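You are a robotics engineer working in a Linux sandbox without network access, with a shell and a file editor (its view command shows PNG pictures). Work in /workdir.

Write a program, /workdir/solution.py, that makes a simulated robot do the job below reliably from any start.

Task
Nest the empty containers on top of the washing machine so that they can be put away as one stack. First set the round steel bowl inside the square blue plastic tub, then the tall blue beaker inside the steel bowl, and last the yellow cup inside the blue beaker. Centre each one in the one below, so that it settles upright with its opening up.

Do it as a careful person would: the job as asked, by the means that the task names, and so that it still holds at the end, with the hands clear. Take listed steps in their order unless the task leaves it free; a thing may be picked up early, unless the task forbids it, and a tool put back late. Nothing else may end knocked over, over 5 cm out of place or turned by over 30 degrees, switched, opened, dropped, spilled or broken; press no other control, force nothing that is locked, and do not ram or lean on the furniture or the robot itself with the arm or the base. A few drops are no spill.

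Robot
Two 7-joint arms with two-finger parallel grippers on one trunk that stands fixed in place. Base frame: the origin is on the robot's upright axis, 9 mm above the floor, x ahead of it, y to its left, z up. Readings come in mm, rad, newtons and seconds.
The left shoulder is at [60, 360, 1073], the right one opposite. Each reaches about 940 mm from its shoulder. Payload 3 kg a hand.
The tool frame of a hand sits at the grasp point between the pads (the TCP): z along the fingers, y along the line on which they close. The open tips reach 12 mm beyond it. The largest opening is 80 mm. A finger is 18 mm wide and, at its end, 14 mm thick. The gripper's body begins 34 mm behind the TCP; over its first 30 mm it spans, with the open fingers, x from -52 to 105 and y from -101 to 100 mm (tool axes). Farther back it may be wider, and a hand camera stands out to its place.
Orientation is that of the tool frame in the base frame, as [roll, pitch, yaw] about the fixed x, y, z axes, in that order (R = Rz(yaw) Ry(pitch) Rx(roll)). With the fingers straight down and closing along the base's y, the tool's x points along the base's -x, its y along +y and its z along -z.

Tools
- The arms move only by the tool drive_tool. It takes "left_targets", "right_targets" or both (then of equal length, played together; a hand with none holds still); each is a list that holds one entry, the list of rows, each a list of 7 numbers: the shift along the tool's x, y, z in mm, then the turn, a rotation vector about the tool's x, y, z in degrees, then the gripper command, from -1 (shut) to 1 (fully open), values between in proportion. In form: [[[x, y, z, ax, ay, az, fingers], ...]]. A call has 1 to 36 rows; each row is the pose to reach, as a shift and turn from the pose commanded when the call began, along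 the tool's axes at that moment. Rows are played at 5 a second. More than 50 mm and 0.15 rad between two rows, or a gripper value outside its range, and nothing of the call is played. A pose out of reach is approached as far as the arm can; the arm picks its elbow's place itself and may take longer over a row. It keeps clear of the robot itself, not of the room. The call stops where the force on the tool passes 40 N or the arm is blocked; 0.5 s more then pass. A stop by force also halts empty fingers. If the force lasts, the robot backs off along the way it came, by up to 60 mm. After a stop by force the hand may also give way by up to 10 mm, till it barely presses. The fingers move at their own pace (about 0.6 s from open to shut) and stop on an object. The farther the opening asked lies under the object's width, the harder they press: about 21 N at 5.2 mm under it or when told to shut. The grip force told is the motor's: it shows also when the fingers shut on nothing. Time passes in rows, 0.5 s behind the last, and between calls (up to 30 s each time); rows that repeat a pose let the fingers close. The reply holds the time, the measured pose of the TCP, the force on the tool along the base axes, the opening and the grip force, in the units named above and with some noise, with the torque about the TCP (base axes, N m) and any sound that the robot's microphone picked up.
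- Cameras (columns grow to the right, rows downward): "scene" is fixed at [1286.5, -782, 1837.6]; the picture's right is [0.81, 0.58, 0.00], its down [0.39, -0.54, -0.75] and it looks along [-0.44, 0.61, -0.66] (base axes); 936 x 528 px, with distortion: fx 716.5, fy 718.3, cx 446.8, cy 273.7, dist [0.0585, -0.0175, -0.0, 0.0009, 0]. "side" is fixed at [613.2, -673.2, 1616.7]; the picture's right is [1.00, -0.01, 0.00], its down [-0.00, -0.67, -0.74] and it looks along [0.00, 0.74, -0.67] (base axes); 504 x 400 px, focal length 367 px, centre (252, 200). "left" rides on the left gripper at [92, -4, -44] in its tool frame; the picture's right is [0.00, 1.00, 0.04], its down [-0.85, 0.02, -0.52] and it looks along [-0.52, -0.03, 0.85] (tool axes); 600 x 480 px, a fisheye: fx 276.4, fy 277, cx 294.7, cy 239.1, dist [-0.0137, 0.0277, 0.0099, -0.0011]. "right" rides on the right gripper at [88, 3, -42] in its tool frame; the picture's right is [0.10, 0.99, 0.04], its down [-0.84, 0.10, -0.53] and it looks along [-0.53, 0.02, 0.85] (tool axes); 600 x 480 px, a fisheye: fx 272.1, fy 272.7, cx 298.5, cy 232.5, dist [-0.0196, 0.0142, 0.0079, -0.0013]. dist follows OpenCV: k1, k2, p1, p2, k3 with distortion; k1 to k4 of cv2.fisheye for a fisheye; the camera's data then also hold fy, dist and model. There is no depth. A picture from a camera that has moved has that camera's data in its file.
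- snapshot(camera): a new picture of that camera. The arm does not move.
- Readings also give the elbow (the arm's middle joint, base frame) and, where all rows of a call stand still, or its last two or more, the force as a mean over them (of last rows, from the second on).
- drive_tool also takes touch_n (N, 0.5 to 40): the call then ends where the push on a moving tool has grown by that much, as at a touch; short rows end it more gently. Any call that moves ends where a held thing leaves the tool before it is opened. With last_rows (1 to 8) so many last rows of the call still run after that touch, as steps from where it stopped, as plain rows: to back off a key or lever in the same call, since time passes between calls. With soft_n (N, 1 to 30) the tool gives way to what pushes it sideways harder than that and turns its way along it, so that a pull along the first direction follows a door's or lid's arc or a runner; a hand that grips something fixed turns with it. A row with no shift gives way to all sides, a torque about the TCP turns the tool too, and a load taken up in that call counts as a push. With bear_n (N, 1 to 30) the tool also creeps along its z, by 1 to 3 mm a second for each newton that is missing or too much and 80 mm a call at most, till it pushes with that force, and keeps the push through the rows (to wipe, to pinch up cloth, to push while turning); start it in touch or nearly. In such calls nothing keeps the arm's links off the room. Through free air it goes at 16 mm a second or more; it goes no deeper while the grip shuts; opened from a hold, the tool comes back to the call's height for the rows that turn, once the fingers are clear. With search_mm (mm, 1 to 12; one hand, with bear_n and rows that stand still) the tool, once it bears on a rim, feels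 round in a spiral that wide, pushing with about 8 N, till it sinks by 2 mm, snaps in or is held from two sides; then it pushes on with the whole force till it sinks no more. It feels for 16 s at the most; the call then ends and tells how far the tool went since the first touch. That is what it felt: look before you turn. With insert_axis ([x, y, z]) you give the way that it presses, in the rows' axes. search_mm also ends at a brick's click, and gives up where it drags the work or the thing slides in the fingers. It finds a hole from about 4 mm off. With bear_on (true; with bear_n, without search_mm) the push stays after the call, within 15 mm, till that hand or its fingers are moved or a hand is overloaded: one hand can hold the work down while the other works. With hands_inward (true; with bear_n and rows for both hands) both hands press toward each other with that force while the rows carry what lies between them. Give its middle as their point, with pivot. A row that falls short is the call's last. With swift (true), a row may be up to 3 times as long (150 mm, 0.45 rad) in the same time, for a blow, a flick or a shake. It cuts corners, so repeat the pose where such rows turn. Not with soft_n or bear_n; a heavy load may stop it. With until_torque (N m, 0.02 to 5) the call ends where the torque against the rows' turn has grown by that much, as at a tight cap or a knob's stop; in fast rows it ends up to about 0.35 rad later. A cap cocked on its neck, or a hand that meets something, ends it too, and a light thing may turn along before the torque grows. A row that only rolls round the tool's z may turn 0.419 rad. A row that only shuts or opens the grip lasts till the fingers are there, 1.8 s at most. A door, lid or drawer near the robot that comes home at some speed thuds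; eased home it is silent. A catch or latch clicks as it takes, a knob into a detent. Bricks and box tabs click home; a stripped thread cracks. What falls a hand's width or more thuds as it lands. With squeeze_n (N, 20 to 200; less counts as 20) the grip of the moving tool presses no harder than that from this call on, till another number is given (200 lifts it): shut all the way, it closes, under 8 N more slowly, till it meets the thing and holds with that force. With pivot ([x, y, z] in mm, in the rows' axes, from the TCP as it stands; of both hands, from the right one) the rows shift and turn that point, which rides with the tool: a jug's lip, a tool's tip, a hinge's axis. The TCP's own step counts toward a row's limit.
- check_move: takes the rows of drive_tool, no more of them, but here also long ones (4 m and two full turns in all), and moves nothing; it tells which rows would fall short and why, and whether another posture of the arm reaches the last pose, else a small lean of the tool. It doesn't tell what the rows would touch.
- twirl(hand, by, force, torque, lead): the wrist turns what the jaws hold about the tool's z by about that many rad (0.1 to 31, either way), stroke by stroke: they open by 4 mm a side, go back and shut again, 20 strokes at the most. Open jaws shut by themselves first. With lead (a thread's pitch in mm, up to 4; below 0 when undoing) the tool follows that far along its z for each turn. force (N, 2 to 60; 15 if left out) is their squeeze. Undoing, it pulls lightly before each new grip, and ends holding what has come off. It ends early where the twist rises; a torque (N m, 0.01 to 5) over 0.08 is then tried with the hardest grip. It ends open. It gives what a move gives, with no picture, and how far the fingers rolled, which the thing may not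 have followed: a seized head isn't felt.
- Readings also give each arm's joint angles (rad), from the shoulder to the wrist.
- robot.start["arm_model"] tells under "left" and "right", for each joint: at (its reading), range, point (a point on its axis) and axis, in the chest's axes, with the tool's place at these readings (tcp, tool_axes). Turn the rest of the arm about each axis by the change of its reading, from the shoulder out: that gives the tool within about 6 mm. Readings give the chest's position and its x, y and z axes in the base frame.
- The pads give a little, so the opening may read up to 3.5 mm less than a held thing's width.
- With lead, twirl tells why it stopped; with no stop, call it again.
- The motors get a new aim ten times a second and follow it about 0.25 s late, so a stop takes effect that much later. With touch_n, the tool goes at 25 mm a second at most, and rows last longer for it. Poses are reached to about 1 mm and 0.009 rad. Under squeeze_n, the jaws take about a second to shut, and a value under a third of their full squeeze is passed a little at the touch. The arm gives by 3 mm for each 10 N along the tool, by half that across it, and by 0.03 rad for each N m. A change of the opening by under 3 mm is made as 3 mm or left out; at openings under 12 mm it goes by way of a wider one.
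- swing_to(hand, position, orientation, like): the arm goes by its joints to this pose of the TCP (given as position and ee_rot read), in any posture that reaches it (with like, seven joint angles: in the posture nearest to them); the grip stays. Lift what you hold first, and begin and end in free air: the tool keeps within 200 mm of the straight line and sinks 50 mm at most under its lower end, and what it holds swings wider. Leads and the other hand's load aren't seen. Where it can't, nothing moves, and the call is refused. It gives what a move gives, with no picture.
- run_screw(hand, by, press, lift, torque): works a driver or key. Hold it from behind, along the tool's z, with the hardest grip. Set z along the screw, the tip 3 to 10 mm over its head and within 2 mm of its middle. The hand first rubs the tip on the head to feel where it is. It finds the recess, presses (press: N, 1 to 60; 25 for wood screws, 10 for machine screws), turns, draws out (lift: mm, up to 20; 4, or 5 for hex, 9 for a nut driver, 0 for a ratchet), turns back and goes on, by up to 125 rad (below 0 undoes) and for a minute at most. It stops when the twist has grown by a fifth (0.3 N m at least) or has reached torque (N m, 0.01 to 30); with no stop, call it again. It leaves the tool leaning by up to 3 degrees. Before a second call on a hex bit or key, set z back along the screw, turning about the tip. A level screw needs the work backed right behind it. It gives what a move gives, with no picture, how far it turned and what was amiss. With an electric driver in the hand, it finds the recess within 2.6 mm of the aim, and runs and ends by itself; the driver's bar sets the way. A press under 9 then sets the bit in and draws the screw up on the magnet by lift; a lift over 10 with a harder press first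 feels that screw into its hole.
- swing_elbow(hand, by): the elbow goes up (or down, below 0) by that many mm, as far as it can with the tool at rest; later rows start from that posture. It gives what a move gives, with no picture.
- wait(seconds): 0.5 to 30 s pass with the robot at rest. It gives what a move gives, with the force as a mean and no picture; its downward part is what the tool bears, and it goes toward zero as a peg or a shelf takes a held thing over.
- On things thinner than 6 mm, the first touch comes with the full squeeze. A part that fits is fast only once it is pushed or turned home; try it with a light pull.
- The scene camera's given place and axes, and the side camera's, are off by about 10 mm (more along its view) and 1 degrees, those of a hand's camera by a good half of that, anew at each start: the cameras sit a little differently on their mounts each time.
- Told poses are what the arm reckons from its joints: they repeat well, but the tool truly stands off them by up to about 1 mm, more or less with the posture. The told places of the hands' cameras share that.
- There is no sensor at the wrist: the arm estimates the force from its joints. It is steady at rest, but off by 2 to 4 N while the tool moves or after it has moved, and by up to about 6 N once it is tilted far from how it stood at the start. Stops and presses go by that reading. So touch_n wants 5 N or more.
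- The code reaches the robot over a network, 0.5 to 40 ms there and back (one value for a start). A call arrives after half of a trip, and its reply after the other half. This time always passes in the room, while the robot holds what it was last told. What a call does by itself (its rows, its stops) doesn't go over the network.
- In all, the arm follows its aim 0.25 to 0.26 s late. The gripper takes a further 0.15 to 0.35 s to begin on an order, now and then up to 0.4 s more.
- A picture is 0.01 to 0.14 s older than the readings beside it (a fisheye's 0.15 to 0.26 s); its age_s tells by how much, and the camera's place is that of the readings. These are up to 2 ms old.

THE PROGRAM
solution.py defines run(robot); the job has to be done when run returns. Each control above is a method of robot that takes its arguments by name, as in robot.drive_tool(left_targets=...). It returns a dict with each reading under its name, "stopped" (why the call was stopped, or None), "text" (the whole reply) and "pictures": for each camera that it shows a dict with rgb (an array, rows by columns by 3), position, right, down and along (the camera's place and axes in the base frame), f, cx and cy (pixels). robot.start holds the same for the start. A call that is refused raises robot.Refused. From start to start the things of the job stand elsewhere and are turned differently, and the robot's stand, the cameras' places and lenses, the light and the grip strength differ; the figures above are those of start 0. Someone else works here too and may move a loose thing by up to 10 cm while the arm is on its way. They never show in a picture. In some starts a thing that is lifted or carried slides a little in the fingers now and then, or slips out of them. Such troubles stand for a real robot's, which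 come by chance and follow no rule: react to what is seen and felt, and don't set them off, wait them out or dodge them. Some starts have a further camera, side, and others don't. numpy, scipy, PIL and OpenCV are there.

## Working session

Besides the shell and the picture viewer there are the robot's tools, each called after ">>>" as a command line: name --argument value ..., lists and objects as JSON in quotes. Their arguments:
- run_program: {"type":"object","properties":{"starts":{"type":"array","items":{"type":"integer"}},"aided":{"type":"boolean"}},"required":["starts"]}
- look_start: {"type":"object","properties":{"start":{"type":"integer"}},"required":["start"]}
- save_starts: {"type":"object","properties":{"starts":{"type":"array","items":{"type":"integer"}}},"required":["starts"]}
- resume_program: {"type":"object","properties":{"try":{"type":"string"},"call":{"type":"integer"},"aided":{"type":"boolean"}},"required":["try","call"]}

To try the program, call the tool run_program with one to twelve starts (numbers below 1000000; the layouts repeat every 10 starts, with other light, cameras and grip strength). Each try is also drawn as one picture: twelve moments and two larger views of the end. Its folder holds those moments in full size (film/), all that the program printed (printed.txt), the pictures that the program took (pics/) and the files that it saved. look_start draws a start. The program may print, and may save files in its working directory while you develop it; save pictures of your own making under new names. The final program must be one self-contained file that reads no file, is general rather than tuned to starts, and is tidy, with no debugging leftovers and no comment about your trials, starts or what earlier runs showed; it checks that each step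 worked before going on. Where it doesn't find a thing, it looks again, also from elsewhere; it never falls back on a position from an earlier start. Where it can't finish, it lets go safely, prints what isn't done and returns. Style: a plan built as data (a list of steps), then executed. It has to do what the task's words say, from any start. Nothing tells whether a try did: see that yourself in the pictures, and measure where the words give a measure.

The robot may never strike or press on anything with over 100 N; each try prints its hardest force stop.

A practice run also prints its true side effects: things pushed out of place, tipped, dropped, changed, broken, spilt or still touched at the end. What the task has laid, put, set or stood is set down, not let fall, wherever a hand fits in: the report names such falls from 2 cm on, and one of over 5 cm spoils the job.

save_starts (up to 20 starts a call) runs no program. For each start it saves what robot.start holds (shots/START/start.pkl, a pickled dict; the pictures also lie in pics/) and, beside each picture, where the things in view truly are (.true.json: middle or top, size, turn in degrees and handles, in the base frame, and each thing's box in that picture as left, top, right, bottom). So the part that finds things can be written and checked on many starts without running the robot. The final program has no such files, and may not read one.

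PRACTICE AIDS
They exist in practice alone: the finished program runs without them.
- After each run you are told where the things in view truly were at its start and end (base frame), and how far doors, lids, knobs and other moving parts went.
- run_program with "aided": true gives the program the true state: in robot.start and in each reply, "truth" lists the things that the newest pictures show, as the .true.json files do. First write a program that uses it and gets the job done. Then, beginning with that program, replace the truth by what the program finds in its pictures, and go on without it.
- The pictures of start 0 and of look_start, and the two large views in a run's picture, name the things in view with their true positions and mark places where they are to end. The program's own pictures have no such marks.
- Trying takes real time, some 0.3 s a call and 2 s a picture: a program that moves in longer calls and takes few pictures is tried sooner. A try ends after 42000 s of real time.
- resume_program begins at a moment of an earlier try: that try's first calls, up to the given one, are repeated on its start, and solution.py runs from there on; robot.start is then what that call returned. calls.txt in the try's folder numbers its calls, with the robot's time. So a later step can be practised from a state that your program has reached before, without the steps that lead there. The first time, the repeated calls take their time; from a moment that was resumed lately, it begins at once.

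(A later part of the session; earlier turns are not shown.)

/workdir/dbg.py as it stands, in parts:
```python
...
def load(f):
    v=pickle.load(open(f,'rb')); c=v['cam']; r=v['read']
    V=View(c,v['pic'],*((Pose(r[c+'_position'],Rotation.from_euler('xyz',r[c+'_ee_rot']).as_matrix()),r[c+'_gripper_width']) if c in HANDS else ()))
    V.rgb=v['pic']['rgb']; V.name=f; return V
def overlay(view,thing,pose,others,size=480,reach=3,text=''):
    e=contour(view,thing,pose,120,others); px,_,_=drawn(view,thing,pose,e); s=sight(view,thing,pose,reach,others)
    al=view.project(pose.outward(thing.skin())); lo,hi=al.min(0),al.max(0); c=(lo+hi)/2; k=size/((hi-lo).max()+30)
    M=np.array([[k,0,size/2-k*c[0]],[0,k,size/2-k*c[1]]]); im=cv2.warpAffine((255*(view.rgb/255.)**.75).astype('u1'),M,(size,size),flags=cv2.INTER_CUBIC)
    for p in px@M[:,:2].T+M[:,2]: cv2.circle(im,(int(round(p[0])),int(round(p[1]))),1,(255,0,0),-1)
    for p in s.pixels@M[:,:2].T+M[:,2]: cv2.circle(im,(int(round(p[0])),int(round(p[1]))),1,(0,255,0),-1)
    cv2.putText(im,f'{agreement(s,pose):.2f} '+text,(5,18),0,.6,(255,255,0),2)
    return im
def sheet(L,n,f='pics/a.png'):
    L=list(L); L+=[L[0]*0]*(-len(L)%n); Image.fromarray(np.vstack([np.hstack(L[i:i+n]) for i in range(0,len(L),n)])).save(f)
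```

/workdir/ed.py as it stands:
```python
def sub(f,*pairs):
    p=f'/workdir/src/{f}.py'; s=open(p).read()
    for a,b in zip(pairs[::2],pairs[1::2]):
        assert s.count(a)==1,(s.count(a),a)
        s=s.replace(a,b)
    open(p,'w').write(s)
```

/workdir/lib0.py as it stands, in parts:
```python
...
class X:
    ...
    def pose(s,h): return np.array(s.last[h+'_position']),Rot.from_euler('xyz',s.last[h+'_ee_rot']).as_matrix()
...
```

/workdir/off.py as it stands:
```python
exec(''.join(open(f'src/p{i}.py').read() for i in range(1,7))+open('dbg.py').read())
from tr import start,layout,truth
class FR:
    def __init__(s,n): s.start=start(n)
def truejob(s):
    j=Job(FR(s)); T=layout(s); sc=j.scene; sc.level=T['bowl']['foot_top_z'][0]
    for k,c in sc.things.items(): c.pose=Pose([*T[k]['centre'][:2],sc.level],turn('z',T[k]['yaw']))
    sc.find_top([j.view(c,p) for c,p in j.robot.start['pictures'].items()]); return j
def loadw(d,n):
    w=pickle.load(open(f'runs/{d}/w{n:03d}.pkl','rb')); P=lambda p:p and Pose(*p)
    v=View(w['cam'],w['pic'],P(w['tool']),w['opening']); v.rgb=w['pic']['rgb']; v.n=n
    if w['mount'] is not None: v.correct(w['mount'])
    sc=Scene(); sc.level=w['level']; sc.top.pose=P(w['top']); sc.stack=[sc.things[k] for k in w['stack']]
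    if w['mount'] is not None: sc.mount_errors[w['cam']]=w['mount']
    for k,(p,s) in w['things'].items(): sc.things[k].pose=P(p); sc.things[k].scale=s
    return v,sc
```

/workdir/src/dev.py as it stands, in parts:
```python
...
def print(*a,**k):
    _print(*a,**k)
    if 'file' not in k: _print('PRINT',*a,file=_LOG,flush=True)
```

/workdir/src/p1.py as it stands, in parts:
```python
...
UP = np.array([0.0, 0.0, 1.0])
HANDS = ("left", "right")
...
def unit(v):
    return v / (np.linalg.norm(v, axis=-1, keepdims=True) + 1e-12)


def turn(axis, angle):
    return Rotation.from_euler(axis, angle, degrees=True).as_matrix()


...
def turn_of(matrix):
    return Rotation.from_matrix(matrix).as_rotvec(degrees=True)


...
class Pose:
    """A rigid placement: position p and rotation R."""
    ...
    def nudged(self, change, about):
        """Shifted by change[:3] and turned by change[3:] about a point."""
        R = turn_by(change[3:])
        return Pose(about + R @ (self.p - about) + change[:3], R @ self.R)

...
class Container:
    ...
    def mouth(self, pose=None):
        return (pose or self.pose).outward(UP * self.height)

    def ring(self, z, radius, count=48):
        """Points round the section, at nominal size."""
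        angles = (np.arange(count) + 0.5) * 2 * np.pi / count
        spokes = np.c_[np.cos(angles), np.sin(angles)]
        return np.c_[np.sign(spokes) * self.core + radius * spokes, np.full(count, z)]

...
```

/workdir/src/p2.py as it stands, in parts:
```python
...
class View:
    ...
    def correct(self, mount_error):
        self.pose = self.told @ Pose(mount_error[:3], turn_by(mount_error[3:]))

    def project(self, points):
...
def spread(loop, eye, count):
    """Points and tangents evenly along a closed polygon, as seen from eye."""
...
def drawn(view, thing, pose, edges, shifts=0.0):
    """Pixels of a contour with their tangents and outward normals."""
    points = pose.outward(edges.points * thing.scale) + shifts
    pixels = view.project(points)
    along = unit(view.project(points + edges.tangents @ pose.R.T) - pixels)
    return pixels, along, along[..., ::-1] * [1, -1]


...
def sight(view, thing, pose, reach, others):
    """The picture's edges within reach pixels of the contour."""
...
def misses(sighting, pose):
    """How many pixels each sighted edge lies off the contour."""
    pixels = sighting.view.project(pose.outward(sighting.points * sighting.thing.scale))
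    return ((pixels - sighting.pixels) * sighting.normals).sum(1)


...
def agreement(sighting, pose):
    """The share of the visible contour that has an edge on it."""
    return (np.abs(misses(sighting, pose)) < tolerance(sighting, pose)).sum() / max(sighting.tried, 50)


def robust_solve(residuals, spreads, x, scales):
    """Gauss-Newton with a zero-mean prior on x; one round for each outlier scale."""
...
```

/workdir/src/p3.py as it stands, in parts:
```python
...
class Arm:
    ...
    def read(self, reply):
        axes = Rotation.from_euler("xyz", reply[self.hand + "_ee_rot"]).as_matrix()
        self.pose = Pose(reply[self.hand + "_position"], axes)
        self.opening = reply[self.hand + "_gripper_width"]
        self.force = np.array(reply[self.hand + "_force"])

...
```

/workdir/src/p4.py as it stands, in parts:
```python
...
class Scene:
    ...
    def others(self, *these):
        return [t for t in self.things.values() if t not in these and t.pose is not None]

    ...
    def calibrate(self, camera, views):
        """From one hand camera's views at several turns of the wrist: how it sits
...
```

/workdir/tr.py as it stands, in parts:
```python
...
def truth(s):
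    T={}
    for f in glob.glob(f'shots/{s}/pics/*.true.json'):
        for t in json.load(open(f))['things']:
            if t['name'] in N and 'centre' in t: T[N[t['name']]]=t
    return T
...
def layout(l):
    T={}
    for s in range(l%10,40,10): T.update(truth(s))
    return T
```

```bash
cd /workdir && cat tr.py mont.py && ls runs/008_start10 | head -40 && cat runs/008_start10/log.txt | cut -c1-200 | head -50
```

```text
import json,pickle,glob,sys
N={'steel bowl':'bowl','dryer water tank':'tub','tooth mug':'beaker','rinsing cup':'cup'}
def truth(s):
    T={}
    for f in glob.glob(f'shots/{s}/pics/*.true.json'):
        for t in json.load(open(f))['things']:
            if t['name'] in N and 'centre' in t: T[N[t['name']]]=t
    return T
def start(s): return pickle.load(open(f'shots/{s}/start.pkl','rb'))
if __name__=='__main__':
  for s in range(int(sys.argv[1]),int(sys.argv[2])):
    d=start(s)
    print(s,len(d['pictures']),d['left_position'],d['right_position'],d['pictures']['scene']['position'])
    print('   ',' | '.join(f"{k} {[int(v) for v in t['centre'][:2]]} {[int(v) for v in t['size']]} {int(t['yaw'])} z{int(t['foot_top_z'][0])}" for k,t in sorted(truth(s).items())))
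import functools
@functools.lru_cache(None)
def layout(l):
    T={}
    for s in range(l%10,40,10): T.update(truth(s))
    return T
import sys,glob
from PIL import Image
out=sys.argv[1]; n=int(sys.argv[2]); sc=float(sys.argv[3]); fs=sys.argv[4:]
ims=[Image.open(f).convert('RGB') for f in fs]
w=int(max(i.width for i in ims)*sc);h=int(max(i.height for i in ims)*sc)
M=Image.new('RGB',(w*n,h*((len(ims)+n-1)//n)))
for s,i in enumerate(ims): M.paste(i.resize((int(i.width*sc),int(i.height*sc)),Image.LANCZOS),((s%n)*w,(s//n)*h))
M.save(out)
calls.txt
film
film.png
log.txt
pics
printed.txt
solution.py
w001.pkl
w002.pkl
w003.pkl
w004.pkl
w005.pkl
w006.pkl
w007.pkl
w008.pkl
w009.pkl
w010.pkl
w011.pkl
w012.pkl
w013.pkl
w014.pkl
w015.pkl
w016.pkl
w017.pkl
w018.pkl
w019.pkl
w020.pkl
w021.pkl
w022.pkl
w023.pkl
w024.pkl
VIEW 1 scene
VIEW 2 right
VIEW 3 left
VIEW 4 side
   scan ((v1, v2, v3, v4), tub, [500.   0. 850.], 1100) -> (P[750. -40. 850.] tilt 0.0, 0.69) 14.8s
   scan ((v1, v2, v3, v4), cup, [750. -40. 850.], 550) -> (P[534.  26. 850.] tilt 0.0, 0.69) 1.4s
   scan ((v1, v2, v3, v4), beaker, [750. -40. 850.], 550) -> (P[834. 338. 850.] tilt 0.0, 0.58) 1.4s
   scan ((v1, v2, v3, v4), bowl, [750. -40. 850.], 550) -> (P[ 852. -232.  850.] tilt 0.0, 0.40) 1.4s
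   scan ((v1, v2, v3, v4), machine top, [742.5  23.  850. ], 250) -> (P[842.5  23.  850. ] tilt 0.0, 0.43) 3.1s
t24.9 right n11  at [ 428.7 -387.6 1162.8] tw 0 lean 0 w 80.0 F [-0.6  0.9  0.7] 
t28.6 left n16  at [ 722.6   88.5 1139.5] tw 81 lean 15 w 80.0 F [-0.6  0.   0.5] 
VIEW 5 left
t30.6 left n7  at [ 761.3   77.6 1016.3] tw 81 lean 0 w 80.0 F [ 1.3 -1.4  0. ] 
VIEW 6 left
t34.4 left n16  at [ 605.4   58.5 1070.5] tw 38 lean 25 w 80.0 F [ 2.5  0.4 -2.1] 
VIEW 7 left
t36.9 left n10  at [ 716.3  109.7 1000. ] tw -0 lean 25 w 80.0 F [ 1.  -0.2  0. ] 
VIEW 8 left
t39.5 left n10  at [ 714.9  110.  1006. ] tw -0 lean 15 w 80.0 F [ 0.2 -1.5  0.7] 
VIEW 9 left
t41.7 left n8  at [ 677.1  124.7 1183.3] tw -0 lean 10 w 80.0 F [-0.2 -1.5  0.2] 
VIEW 10 left
t46.0 left n19  at [ 762.1  188.1 1041.5] tw -67 lean 20 w 80.0 F [ 0.5 -0.8  0.7] 
VIEW 11 left
t50.0 left n17  at [ 754.2   84.  1110.7] tw -99 lean 20 w 80.0 F [-0.3  0.1 -0.7] 
VIEW 12 left
t51.8 left n6  at [ 775.6  101.5 1016.4] tw -101 lean 0 w 80.0 F [ 1.8 -0.5  0.7] 
VIEW 13 left
VIEW 14 left
t57.8 left n14  at [ 578.   299.1 1097.4] tw -39 lean 0 w 80.0 F [ 1.5 -1.5  0.6] 
t61.1 left n14  at [ 416.2  460.9 1164.4] tw -0 lean 0 w 80.0 F [ 1.1 -0.6  0.9] 
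t64.8 right n16  at [ 729.7 -107.4 1132.3] tw -81 lean 15 w 80.0 F [-0.6 -1.8 -0.3] 
VIEW 15 right
t66.8 right n7  at [ 776.9  -92.4 1009.6] tw -81 lean 0 w 80.0 F [-1.3 -0.7  0.6] 
VIEW 16 right
t70.6 right n16  at [ 612.   -72.4 1063.2] tw -38 lean 25 w 80.0 F [1.7 0.5 1. ] 
VIEW 17 right
t73.1 right n10  at [ 722.  -126.7  999.9] tw -0 lean 25 w 80.0 F [-0.6  0.1 -0.6] 
VIEW 18 right
t75.7 right n10  at [ 719.7 -126.7  999.6] tw 0 lean 15 w 80.0 F [ 2.  -0.6 -0.1] 
VIEW 19 right
t77.9 right n8  at [ 682.6 -139.4 1177.4] tw -0 lean 10 w 80.0 F [ 0.8 -2.5  0.8] 
VIEW 20 right
t82.2 right n19  at [ 765.1 -206.3 1034.3] tw 67 lean 20 w 80.0 F [-1.3 -0.4  0.2] 
VIEW 21 right
t86.2 right n17  at [ 760.6 -101.6 1104.4] tw 99 lean 20 w 80.0 F [ 1.2  0.9 -0.3] 
VIEW 22 right
t88.0 right n6  at [ 780.6 -119.4 1010.1] tw 101 lean 0 w 80.0 F [ 0.4 -1.2 -0.7] 
VIEW 23 right
VIEW 24 right
```

```bash
cd /workdir && export OMP_NUM_THREADS=1 OPENBLAS_NUM_THREADS=1 && cat > t6.py <<'E'
exec(open('off.py').read())
L=[]
for n in range(5,14):
    v,sc=loadw('008_start10',n); L.append(v.rgb)
sheet(L,3)
E
python3 t6.py
```

```text
(no output)
```

View /workdir/pics/a.png

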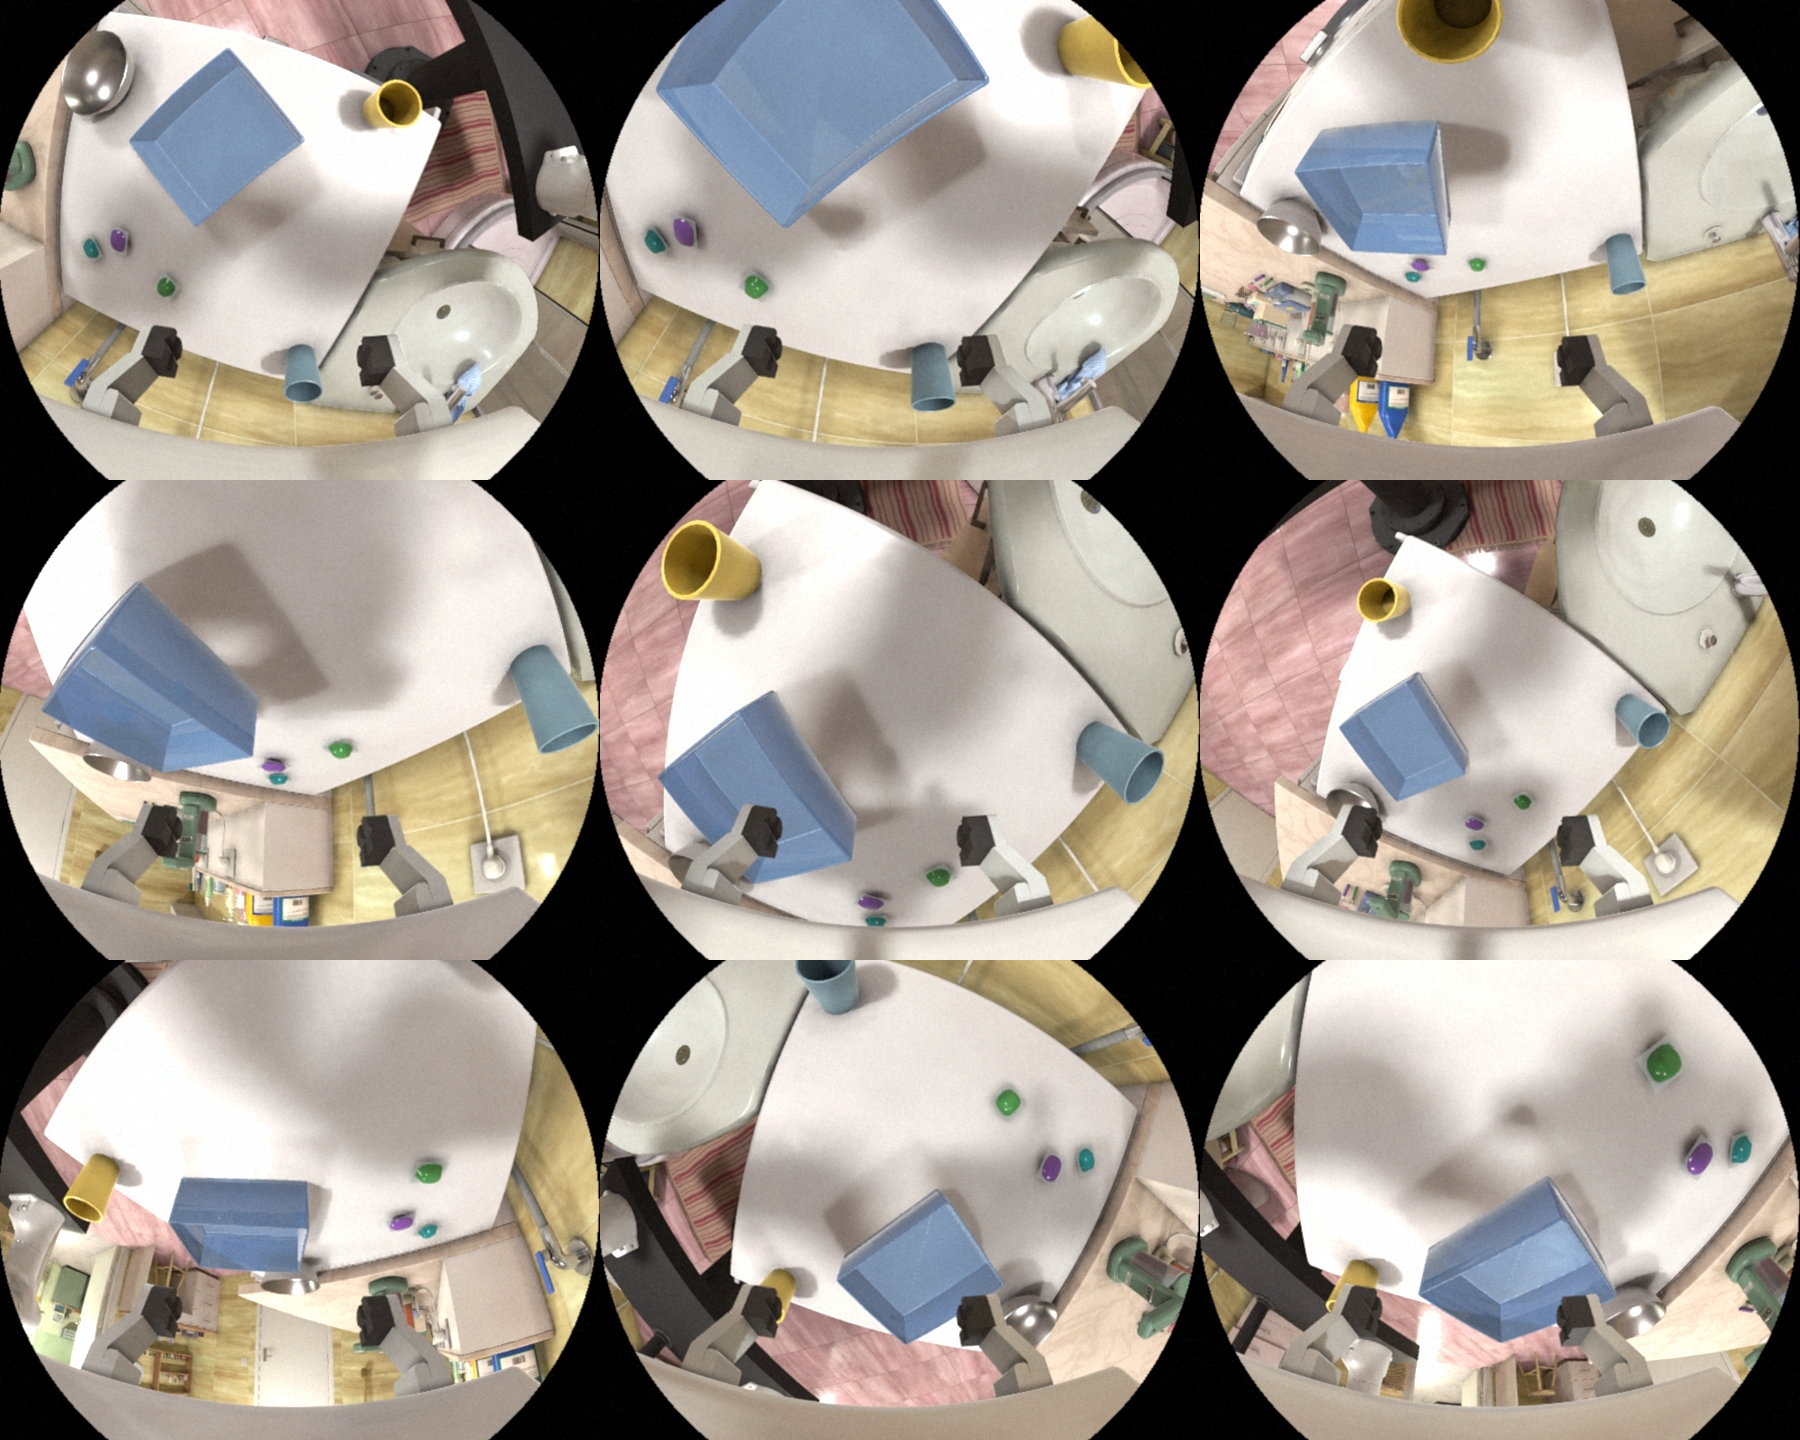

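```bash
cd /workdir && export OMP_NUM_THREADS=1 OPENBLAS_NUM_THREADS=1 && cat > t6.py <<'E'
exec(open('off.py').read())
import os
print(layout(0))
for s in (10,11,12,13,14,15,17,19):
  for a in (13,23):
    if not os.path.exists(f'runs/008_start{s}/w{a+1:03d}.pkl'): continue
    v,_=loadw(f'008_start{s}',a); w,_=loadw(f'008_start{s}',a+1)
    g=lambda v:np.float32(v.rgb[40:300,120:480].mean(-1))
    win=cv2.createHanningWindow((360,260),cv2.CV_32F)
    print(s,a,np.round(cv2.phaseCorrelate(g(v),g(w),win)[0],2),(w.told.p-v.told.p),turn_of(w.told.R.T@v.told.R), truth(s)['tub']['foot_top_z'] if 'tub' in truth(s) else None, layout(s)['tub']['foot_top_z'])
E
python3 t6.py
```

```text
{'bowl': {'name': 'steel bowl', 'centre': [857.0, -237.0, 869.0], 'size': [128.0, 122.0, 56.0], 'yaw': -107.0, 'tilt': 0, 'foot_top_z': [841.0, 897.0], 'box': [68, 277, 111, 323]}, 'beaker': {'name': 'tooth mug', 'centre': [831.0, 354.0, 889.0], 'size': [66.0, 63.0, 95.0], 'yaw': 77.0, 'tilt': 0, 'foot_top_z': [841.0, 936.0], 'box': [305, 286, 339, 340]}, 'cup': {'name': 'rinsing cup', 'centre': [532.0, 26.0, 879.0], 'size': [60.0, 57.0, 75.0], 'yaw': -62.0, 'tilt': 0, 'foot_top_z': [841.0, 916.0], 'box': [104, 148, 157, 199]}, 'tub': {'name': 'dryer water tank', 'centre': [749.0, -41.0, 876.0], 'size': [150.0, 170.0, 70.0], 'yaw': 99.0, 'tilt': 0, 'foot_top_z': [841.0, 911.0], 'box': [86, 223, 183, 318]}}
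10 13 [ 0.01 -0.07] [-0.1 -0.1  0.1] [-0.02 -0.   -0.  ] [841.0, 911.0] [841.0, 911.0]
10 23 [-0.04 -0.09] [0.  0.1 0.2] [-0.02 -0.   -0.  ] [841.0, 911.0] [841.0, 911.0]
11 13 [0.16 0.01] [-0.1  0.1  0.1] [-0.02  0.    0.01] [855.0, 925.0] [855.0, 925.0]
11 23 [-0.17  0.09] [-0.1  0.1  0. ] [-0.03 -0.02  0.  ] [855.0, 925.0] [855.0, 925.0]
12 13 [-0.06 -0.69] [0.  0.  0.1] [-0.03  0.    0.  ] [845.0, 915.0] [845.0, 915.0]
12 23 [0.03 0.06] [0.  0.1 0.1] [-0.02 -0.    0.01] [845.0, 915.0] [845.0, 915.0]
13 13 [0.   0.07] [ 0.  -0.1  0.1] [-0.03  0.01  0.  ] [856.0, 926.0] [856.0, 926.0]
13 23 [ 0.09 -0.16] [-0.1  0.1  0. ] [-0.02 -0.01 -0.  ] [856.0, 926.0] [856.0, 926.0]
14 13 [-0.19 -0.09] [ 0.1 -0.2  0.2] [-0.02  0.01 -0.01] [846.0, 916.0] [846.0, 916.0]
15 13 [-0.09  0.18] [-0.1  0.   0.2] [-0.03 -0.01  0.01] [843.0, 913.0] [843.0, 913.0]
15 23 [ 0.09 -0.19] [-0.1  0.1  0.2] [-0.03  0.01  0.01] [843.0, 913.0] [843.0, 913.0]
17 13 [ 0.01 -0.19] [0.  0.  0.1] [-0.02  0.   -0.  ] [851.0, 921.0] [851.0, 921.0]
17 23 [ 0.53 -1.21] [ 0.   0.  -0.1] [-0.02 -0.01 -0.01] [851.0, 921.0] [851.0, 921.0]
19 13 [ 0.15 -0.13] [-0.1 -0.1  0.2] [-0.02 -0.    0.  ] [860.0, 930.0] [860.0, 930.0]
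19 23 [-0.04  0.12] [0.  0.  0.2] [-0.03  0.   -0.  ] [860.0, 930.0] [860.0, 930.0]
```

```bash
cd /workdir && export OMP_NUM_THREADS=1 OPENBLAS_NUM_THREADS=1 && cat > cal.py <<'E'
import os
def data(s,hand):
    a=5 if hand=='left' else 15
    if not os.path.exists(f'runs/008_start{s}/w{a:03d}.pkl'): return None,None
    vs=[]
    for n in range(a,a+9):
        v,sc=loadw(f'008_start{s}',n); vs.append(v)
    for n in range(1,5):
        v,_=loadw(f'008_start{s}',n)
        if v.camera==hand: vs.append(v); break
    assert all(v.camera==hand for v in vs)
    return vs,sc
def settrue(sc,s):
    T=layout(s); sc.level=T['bowl']['foot_top_z'][0]
    for k,c in sc.things.items(): c.pose=Pose([*T[k]['centre'][:2],sc.level],turn('z',T[k]['yaw']*(k=='tub')))
def report(sc,s,hand):
    T=layout(s)
    return f"{s} {hand:5s} dz {sc.level-T['bowl']['foot_top_z'][0]:5.1f} "+' '.join(f"{k} {(c.pose.p-T[k]['centre'])[:2].round(1)} {c.scale.round(3).tolist() if k=='tub' else c.scale[1:].round(3).tolist()}" for k,c in sc.things.items())+f" m {sc.mount_errors.get(hand,np.zeros(1)).round(1)}"
CASES=[(s,h) for s in (10,11,12,13,14,15,17,19) for h in HANDS if (s,h)!=(14,'right')]
E
for s in 10 11 12 13 14 15 17 19; do ls runs/008_start$s/w*.pkl | wc -l; done
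cat > t6.py <<'E'
exec(open('off.py').read()+open('cal.py').read())
for s,h in CASES:
    vs,sc=data(s,h); settrue(sc,s)
    ok=sc.calibrate(h,vs)
    print(ok,report(sc,s,h))
    pickle.dump((sc.mount_errors.get(h),sc.level,{k:(t.pose.p,t.pose.R,t.scale) for k,t in sc.things.items()}),open(f'/tmp/cal{s}{h}.pkl','wb'))
E
time python3 t6.py
```

```text
24
24
24
24
14
24
24
24
True 10 left  dz   0.7 tub [0.2 1.5] [0.988, 0.996, 0.993] cup [1.4 2.5] [0.949, 1.0] beaker [-0.4 -0.2] [0.992, 1.012] bowl [-1.9  2.6] [0.981, 1.005] m [ 11.6  -6.  -11.3  -0.3  -0.1  -0.8]
True 10 right dz   1.1 tub [0.5 1. ] [0.995, 0.995, 0.997] cup [0.9 0.1] [0.966, 1.01] beaker [0.9 0.3] [0.986, 1.016] bowl [-1.   0.9] [0.99, 0.995] m [-1.1 -3.3 -0.3 -0.2  0.2  0.1]
True 11 left  dz   0.7 tub [0.4 0. ] [0.993, 0.995, 1.005] cup [ 1.5 -0.7] [0.959, 1.007] beaker [-0.6  0.7] [0.995, 1.007] bowl [1.2 1.7] [0.99, 1.029] m [ 1.6  0.1  3.3 -0.4  0.1 -0.2]
True 11 right dz  -0.4 tub [-0.  -0.2] [0.995, 0.997, 0.998] cup [ 0.6 -0.9] [0.993, 1.008] beaker [-0.2 -0.3] [1.002, 1.014] bowl [-1.1 -0.1] [0.99, 1.003] m [ 5.   0.6  5.8 -0.4  0.9 -0.5]
True 12 left  dz  -1.2 tub [ 0.5 -0.2] [0.992, 0.992, 1.007] cup [-0.   0.4] [0.955, 1.007] beaker [-0.2 -1.3] [0.999, 1.011] bowl [-0.4  0.6] [0.991, 1.019] m [-1.7  1.1 -3.8  0.2 -0.4  0.6]
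True 12 right dz  -0.5 tub [0.3 0.6] [0.996, 0.996, 1.003] cup [-0.  -0.5] [1.0, 1.007] beaker [-1.4 -0.9] [0.992, 1.016] bowl [-1.   1.2] [0.989, 1.012] m [ 2.9 -1.9  4.2  0.4  0.3 -0.2]
True 13 left  dz  -0.2 tub [ 0.4 -0.4] [0.992, 0.991, 1.001] cup [ 0.9 -1.3] [0.996, 1.005] beaker [-1.  -1.4] [0.996, 1.007] bowl [-1.1  0.4] [0.986, 1.008] m [ -3.9 -10.3   0.5  -0.1  -0.4   0.1]
True 13 right dz   0.3 tub [ 0.2 -0.1] [0.996, 0.995, 1.004] cup [ 0.1 -1.3] [0.973, 1.014] beaker [-0.5 -0. ] [1.002, 1.019] bowl [ 0.6 -1.1] [0.998, 0.998] m [ 1.9 -2.3  4.6  0.1  0.9  0.3]
True 14 left  dz  -1.4 tub [-0.2  0.5] [0.994, 0.993, 1.011] cup [-0.7  0.6] [0.976, 1.019] beaker [-0.2 -0.5] [1.004, 1.019] bowl [-1.4  1.7] [0.985, 1.019] m [ 2.8  1.7  8.5 -0.1  0.2  0.6]
True 15 left  dz   0.1 tub [ 0.5 -0.4] [0.992, 0.993, 1.0] cup [2.1 1.3] [0.938, 1.005] beaker [ 1.3 -0.2] [0.996, 1.007] bowl [1.  1.1] [0.984, 1.012] m [-3.1 -3.   3.1  0.2 -0.1  0.2]
True 15 right dz  -1.1 tub [0.2 1.2] [0.989, 0.999, 1.007] cup [ 0.  -0.1] [0.968, 1.001] beaker [ 0.1 -0.9] [0.979, 1.014] bowl [0.1 0.9] [0.994, 1.007] m [-3.3 -1.9  3.7  0.4  0.2 -0.7]
True 17 left  dz  -1.2 tub [0.3 1.5] [0.991, 0.995, 1.015] cup [1.6 1.6] [0.978, 1.009] beaker [0.5 0.9] [1.002, 1.017] bowl [0.2 2.9] [0.986, 1.025] m [-5.3  3.  -3.   0.6  0.4 -0.1]
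True 17 right dz   0.5 tub [ 0.2 -0.3] [0.993, 0.995, 1.002] cup [ 1.3 -0.5] [0.991, 1.013] beaker [ 0.3 -1.6] [0.99, 1.019] bowl [-0.4  0.2] [0.989, 1.005] m [ 5.5 -0.2 -5.4 -0.5  0.5 -0.1]
True 19 left  dz  -1.8 tub [0.1 0.9] [0.989, 0.992, 1.011] cup [1.1 1.9] [0.95, 1.011] beaker [-0.  -0.4] [0.999, 1.014] bowl [0.6 1.5] [0.988, 1.03] m [-6.3  2.7 -5.2  0.2  0.1 -0.5]
True 19 right dz  -1.1 tub [-0.5  0.4] [0.993, 0.996, 0.994] cup [0.7 0.3] [0.994, 0.995] beaker [-0.7 -1. ] [0.997, 1.012] bowl [-0.5  1.2] [0.985, 1.014] m [ 6.4 -2.8  2.4 -0.1  0.8  0.1]
real	0m48.542s
user	0m48.307s
sys	0m0.216s
```

```bash
cd /workdir && export OMP_NUM_THREADS=1 OPENBLAS_NUM_THREADS=1 && cat >> cal.py <<'E'
def calibrated(s,h):
    vs,sc=data(s,h); m,l,T=pickle.load(open(f'/tmp/cal{s}{h}.pkl','rb'))
    sc.level=l; sc.mount_errors[h]=m
    for v in vs: v.correct(m)
    for k,(p,R,c) in T.items(): sc.things[k].pose=Pose(p,R); sc.things[k].scale=c
    return vs,sc
E
cat > t7.py <<'E'
exec(open('off.py').read()+open('cal.py').read())
vs,sc=calibrated(10,'left'); L=[]
for k,ns in (('cup',(0,2,4,6)),('beaker',(0,3,4,5)),('tub',(0,3,4)),('bowl',(0,))):
    t=sc.things[k]
    for n in ns: L.append(overlay(vs[n],t,t.pose,sc.others(t),440))
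sheet(L,4)
E
python3 t7.py
```

```text
(no output)
```

View /workdir/pics/a.png

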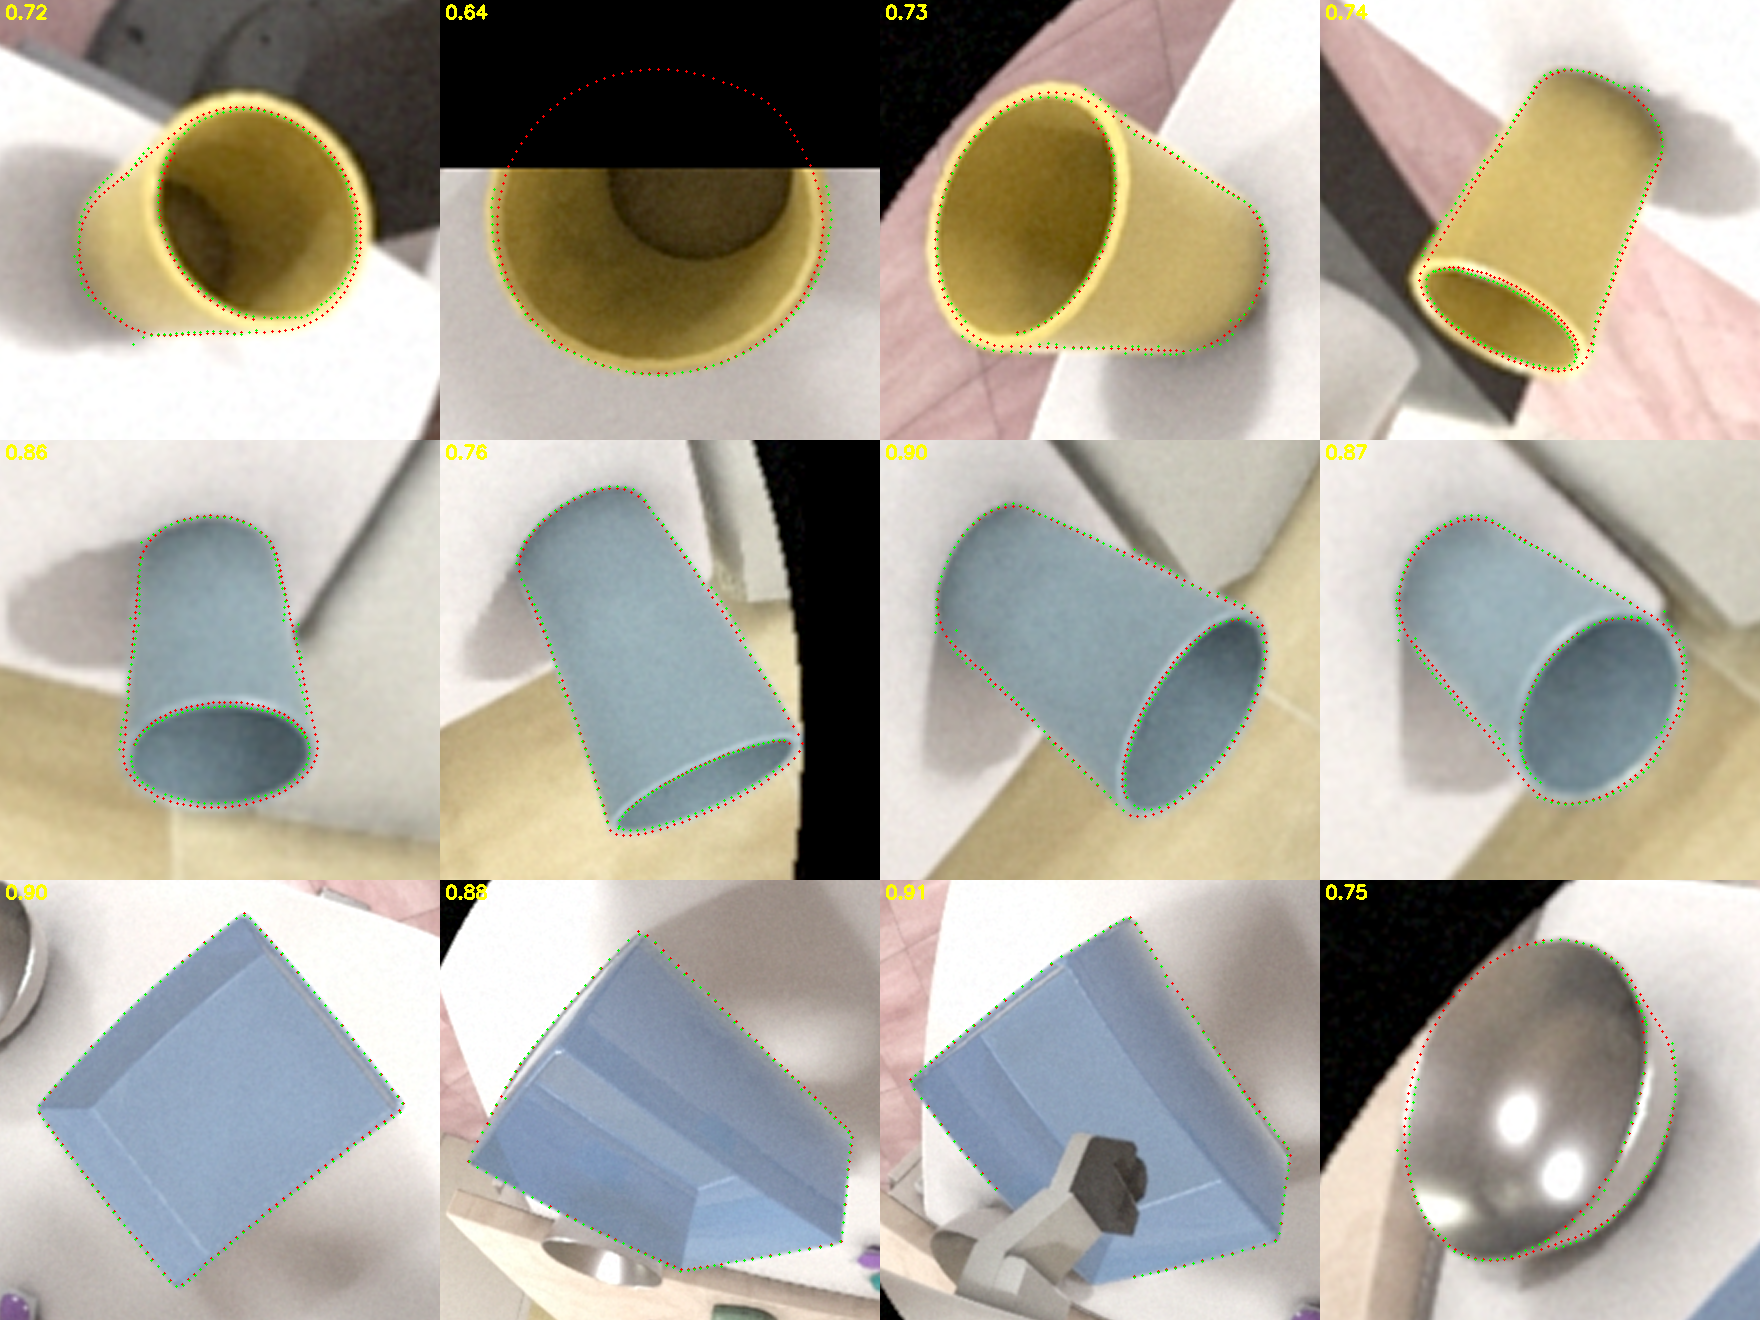

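```bash
cd /workdir && export OMP_NUM_THREADS=1 OPENBLAS_NUM_THREADS=1 && cp -r src src_v1 && python3 - <<'E'
from ed import sub
sub('p2','''def contour(view, thing, pose, count, others=None):
    """The edges that the thing would show: its outline and its near rim.
    With others given, the parts that something hides are left out."""''',
'''def contour(view, thing, pose, count, others=None, by_mouth=False):
    """The edges that the thing would show: its outline and its near rim, or
    (by_mouth) all of its mouth and the outline below. With others given, the
    parts that something hides are left out."""''',
'''        rim, along = spread(thing.ring(thing.levels[-1], thing.radii[-1] - thing.wall, 96), eye, count * 2 // 3)
        slope = np.diff(thing.radii)[-1] / np.diff(thing.levels)[-1]
        near = ((unit(rim * [1, 1, 0]) - slope * UP) * unit(eye - rim)).sum(1) > 0.08
        points, tangents = np.vstack([points, rim[near]]), np.vstack([tangents, along[near]])
        is_outline = np.r_[is_outline, np.zeros(near.sum(), bool)]
''','''        rim, along = spread(thing.ring(*thing.lip, 96)[::-1], eye, count * 2 // 3)
        slope = np.diff(thing.radii)[-1] / np.diff(thing.levels)[-1]
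        shown = (((unit(rim * [1, 1, 0]) - slope * UP) * unit(eye - rim)).sum(1) > 0.08) | by_mouth
        below = points[:, 2] < thing.levels[-1] - 3 if by_mouth else is_outline
        points, tangents = np.vstack([points[below], rim[shown]]), np.vstack([tangents[below], along[shown]])
        is_outline = np.arange(len(points)) < below.sum()
''',
'''    edges = contour(view, thing, pose, 120, others)
''','''    edges = contour(view, thing, pose, 120, others, by_mouth=thing.hue is not None)
''',
'''np.maximum(tint, 0) + 0.15 * np.minimum(strength, 0.3), strength)''','''np.maximum(tint, 0) + 0.15 * np.minimum(strength, 0.3),
                         strength * (step.sum(-1) < 0))''')
sub('p1','''        self.core = np.array(core, float)
''','''        self.lip = self.levels[-1], self.radii[-1] - wall
        self.core = np.array(core, float)
''')
E
sed -i 's/e=contour(view,thing,pose,120,others);/e=contour(view,thing,pose,120,others,thing.hue is not None);/' dbg.py
cat > t8.py <<'E'
exec(open('off.py').read()+open('cal.py').read())
vs,sc=calibrated(10,'left'); t=sc.things['cup']; v=vs[4]
e=contour(v,t,t.pose,120,[],True); px,al,no=drawn(v,t,t.pose,e); c=v.project(t.mouth())
print(((px-c)*no).sum(1)[~e.is_outline][:5],((px-c)*no).sum(1)[e.is_outline][:5])
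E
python3 t8.py
```

```text
[29.28 29.99 31.49 32.21 32.88] [41.01 37.38 37.43 37.48 37.53]
```

```bash
cd /workdir && export OMP_NUM_THREADS=1 OPENBLAS_NUM_THREADS=1 && cat > t8.py <<'E'
exec(open('off.py').read()+open('cal.py').read())
D=[]
for s,h in CASES:
    vs,sc=calibrated(s,h); settrue(sc,s)
    for t in sc.things.values(): t.scale=np.ones(3)
    D.append(dict(s=s,h=h,vs=vs,sc=sc,true={k:t.pose for k,t in sc.things.items()},x=np.r_[sc.mount_errors[h],np.zeros(13)]))
def apply(d,x):
    for v in d['vs']: v.correct(x[:6])
    for (k,t),w in zip(d['sc'].things.items(),x[7:].reshape(-1,3)):
        t.pose=d['true'][k].nudged(np.array([w[0],w[1],x[6],0,0,w[2]*(k=='tub')]),d['true'][k].p)
SH=dict(tub=[72,82,70],cup=[24.5,25.5,29.7,75,26.7],beaker=[26,27,32.7,95,29.7],bowl=[30,39,46.5,52.5,58,63.5,56,56,61.5])
def shape(t,p):
    if t.name=='tub': t.core=np.array(p[:2]); t.levels=np.array([0,p[2]])
    elif t.name=='bowl': t.levels=np.array([0,6,13,22,38,p[6]]); t.radii=np.array(p[:6]); t.lip=tuple(p[7:])
    else: t.radii=np.array(p[:3]); t.lip=tuple(p[3:])
def moved(s,p0,p):
    t=s.thing; q=s.points.copy(); p0=np.array(p0,float)
    if t.name=='tub': return q*(np.array(p)+[3,3,0])/(p0+[3,3,0])
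    r=np.hypot(q[:,0],q[:,1]); lip=(abs(q[:,2]-t.lip[0])<1e-6)&(abs(r-t.lip[1])<0.1); d=p-p0; n=len(t.levels)
    dr=np.where(lip,d[-1],np.interp(q[:,2],t.levels,d[:n])); dz=np.where(lip,d[-2],(q[:,2]>t.levels[-1]-.1)*d[6] if t.name=='bowl' else 0)
    q[:,:2]*=(1+dr/r)[:,None]; q[:,2]+=dz; return q
for it in range(5):
    S=[]
    for d in D:
        sc=d['sc']
        for t in sc.things.values(): shape(t,SH[t.name])
        apply(d,d['x'])
        ss=[sight(v,t,t.pose,3,sc.others(t)) for v in d['vs'] for t in sc.things.values()]
        ss=[s for s in ss if len(s.points)>25]
        def res(x):
            apply(d,x); return np.concatenate([misses(s,s.thing.pose) for s in ss])*.4
        d['x']=robust_solve(res,np.array([6,6,6,.6,.6,.6,.5]+[.6,.6,1]*4),d['x'],(1,.7,.5)); apply(d,d['x']); S+=ss
        if it==4: print(report(sc,d['s'],d['h']).replace('[1.0, 1.0]','').replace('[1.0, 1.0, 1.0]',''),d['x'][:6].round(1))
    for k in SH:
        ss=[s for s in S if s.thing.name==k]; p0=np.array(SH[k],float)
        f=lambda x:np.concatenate([misses(s._replace(points=moved(s,p0,p0+x)),s.thing.pose) for s in ss])
        x=robust_solve(f,np.ones(len(p0)),np.zeros(len(p0)),(2,1.5)); SH[k]=p0+x
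        print(it,k,SH[k],np.median(abs(f(x))).round(2),np.mean([agreement(s,s.thing.pose) for s in ss]).round(2))
E
time python3 t8.py
```

```text
0 tub [71.83 81.87 69.67] 0.34 0.88
0 cup [25.37 25.41 29.55 75.29 26.65] 0.35 0.84
0 beaker [27.78 27.6  32.52 95.42 29.68] 0.41 0.78
0 bowl [30.99 40.16 45.48 52.92 58.09 62.99 56.08 56.47 61.92] 0.48 0.71
1 tub [71.77 81.81 69.58] 0.34 0.91
1 cup [25.3  25.01 29.67 75.31 26.66] 0.32 0.88
1 beaker [27.84 27.27 32.6  95.48 29.69] 0.37 0.88
1 bowl [31.64 39.98 44.51 52.91 58.19 62.69 56.11 56.45 61.98] 0.44 0.75
2 tub [71.74 81.78 69.55] 0.34 0.91
2 cup [25.29 24.66 29.69 75.3  26.65] 0.32 0.88
2 beaker [27.84 26.9  32.6  95.47 29.68] 0.37 0.88
2 bowl [32.09 39.99 43.69 52.92 58.19 62.51 56.15 56.4  61.98] 0.43 0.76
3 tub [71.72 81.76 69.53] 0.34 0.91
3 cup [25.29 24.31 29.69 75.28 26.65] 0.31 0.88
3 beaker [27.84 26.53 32.6  95.45 29.68] 0.36 0.88
3 bowl [32.46 40.   42.89 52.94 58.16 62.41 56.15 56.38 61.98] 0.43 0.76
10 left  dz   0.0 tub [0.3 0.8]  cup [-0.3  0.8]  beaker [-0.   0.7]  bowl [-0.1  0.3]  m [ 11.6  -6.  -11.3  -0.3  -0.1  -0.8] [ 11.3  -6.3 -11.5  -0.2  -0.1  -0.9]
10 right dz   0.0 tub [0.3 0.9]  cup [-0.4  0.5]  beaker [0.1 0.2]  bowl [-0.4  0.4]  m [-1.1 -3.3 -0.3 -0.2  0.2  0.1] [-1.  -3.7 -0.  -0.2  0.1 -0. ]
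11 left  dz   0.0 tub [ 0.1 -0. ]  cup [ 0.4 -0.5]  beaker [-0.1  0.7]  bowl [0.5 0.2]  m [ 1.6  0.1  3.3 -0.4  0.1 -0.2] [ 1.8 -0.1  3.7 -0.4  0.1  0. ]
11 right dz   0.0 tub [-0.  -0.2]  cup [ 0.3 -0.4]  beaker [0.1 0.2]  bowl [-0.3 -0.3]  m [ 5.   0.6  5.8 -0.4  0.9 -0.5] [ 5.4  0.8  5.6 -0.4  0.9 -0.5]
12 left  dz   0.0 tub [ 0.5 -0.2]  cup [-0.3 -0.8]  beaker [ 0.  -0.7]  bowl [-0.  -0.2]  m [-1.7  1.1 -3.8  0.2 -0.4  0.6] [-1.8  1.5 -4.6  0.3 -0.4  0.6]
12 right dz   0.0 tub [0.3 0.5]  cup [-0.1 -0.4]  beaker [-0.3  0.1]  bowl [-0.1  0.6]  m [ 2.9 -1.9  4.2  0.4  0.3 -0.2] [ 3.1 -1.8  4.   0.4  0.2 -0.2]
13 left  dz   0.0 tub [ 0.3 -0.6]  cup [ 0.1 -1. ]  beaker [-0.5 -0.6]  bowl [-0.2 -0.6]  m [ -3.9 -10.3   0.5  -0.1  -0.4   0.1] [ -3.9 -10.4  -0.4  -0.1  -0.3   0. ]
13 right dz   0.0 tub [ 0.3 -0.1]  cup [-0.2 -0.1]  beaker [-0.2  0.2]  bowl [-0.3 -0.6]  m [ 1.9 -2.3  4.6  0.1  0.9  0.3] [ 1.7 -2.3  4.9  0.2  0.9  0.3]
14 left  dz   0.0 tub [-0.1  0.4]  cup [-0.2 -0.5]  beaker [-0.6 -0.3]  bowl [-0.4  0.4]  m [ 2.8  1.7  8.5 -0.1  0.2  0.6] [ 2.8  1.3  8.  -0.2  0.2  0.5]
15 left  dz   0.0 tub [ 0.6 -0.4]  cup [ 0.2 -0.3]  beaker [ 0.7 -0.5]  bowl [ 0.6 -0.3]  m [-3.1 -3.   3.1  0.2 -0.1  0.2] [-3.2 -3.1  2.5  0.3 -0.1  0.3]
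15 right dz   0.0 tub [-0.1  0.7]  cup [-0.7  0.2]  beaker [-0.   0.2]  bowl [-0.   0.4]  m [-3.3 -1.9  3.7  0.4  0.2 -0.7] [-3.4 -1.7  3.7  0.5  0.2 -0.7]
17 left  dz   0.0 tub [0.3 1.1]  cup [0.8 1.1]  beaker [0.3 1.2]  bowl [0.6 0.9]  m [-5.3  3.  -3.   0.6  0.4 -0.1] [-5.2  3.2 -3.5  0.7  0.4 -0.1]
17 right dz   0.0 tub [ 0.  -0.1]  cup [ 0.6 -0.3]  beaker [0.5 0.1]  bowl [ 0.2 -0.1]  m [ 5.5 -0.2 -5.4 -0.5  0.5 -0.1] [ 5.5 -0.9 -5.7 -0.5  0.5 -0.2]
19 left  dz   0.0 tub [-0.2  0.6]  cup [0.3 0.1]  beaker [ 0.5 -0.1]  bowl [ 0.1 -0.1]  m [-6.3  2.7 -5.2  0.2  0.1 -0.5] [-6.2  3.2 -6.5  0.3  0.  -0.4]
19 right dz   0.0 tub [-0.5  0.4]  cup [0.4 0.1]  beaker [0. 0.]  bowl [0.2 0. ]  m [ 6.4 -2.8  2.4 -0.1  0.8  0.1] [ 6.9 -2.4  1.6 -0.1  0.8  0.2]
4 tub [71.71 81.75 69.51] 0.34 0.91
4 cup [25.29 23.97 29.69 75.26 26.65] 0.31 0.88
4 beaker [27.84 26.16 32.6  95.43 29.67] 0.36 0.88
4 bowl [32.78 40.   42.1  52.97 58.1  62.36 56.14 56.35 61.99] 0.43 0.76
real	0m39.707s
user	0m38.430s
sys	0m1.137s
```

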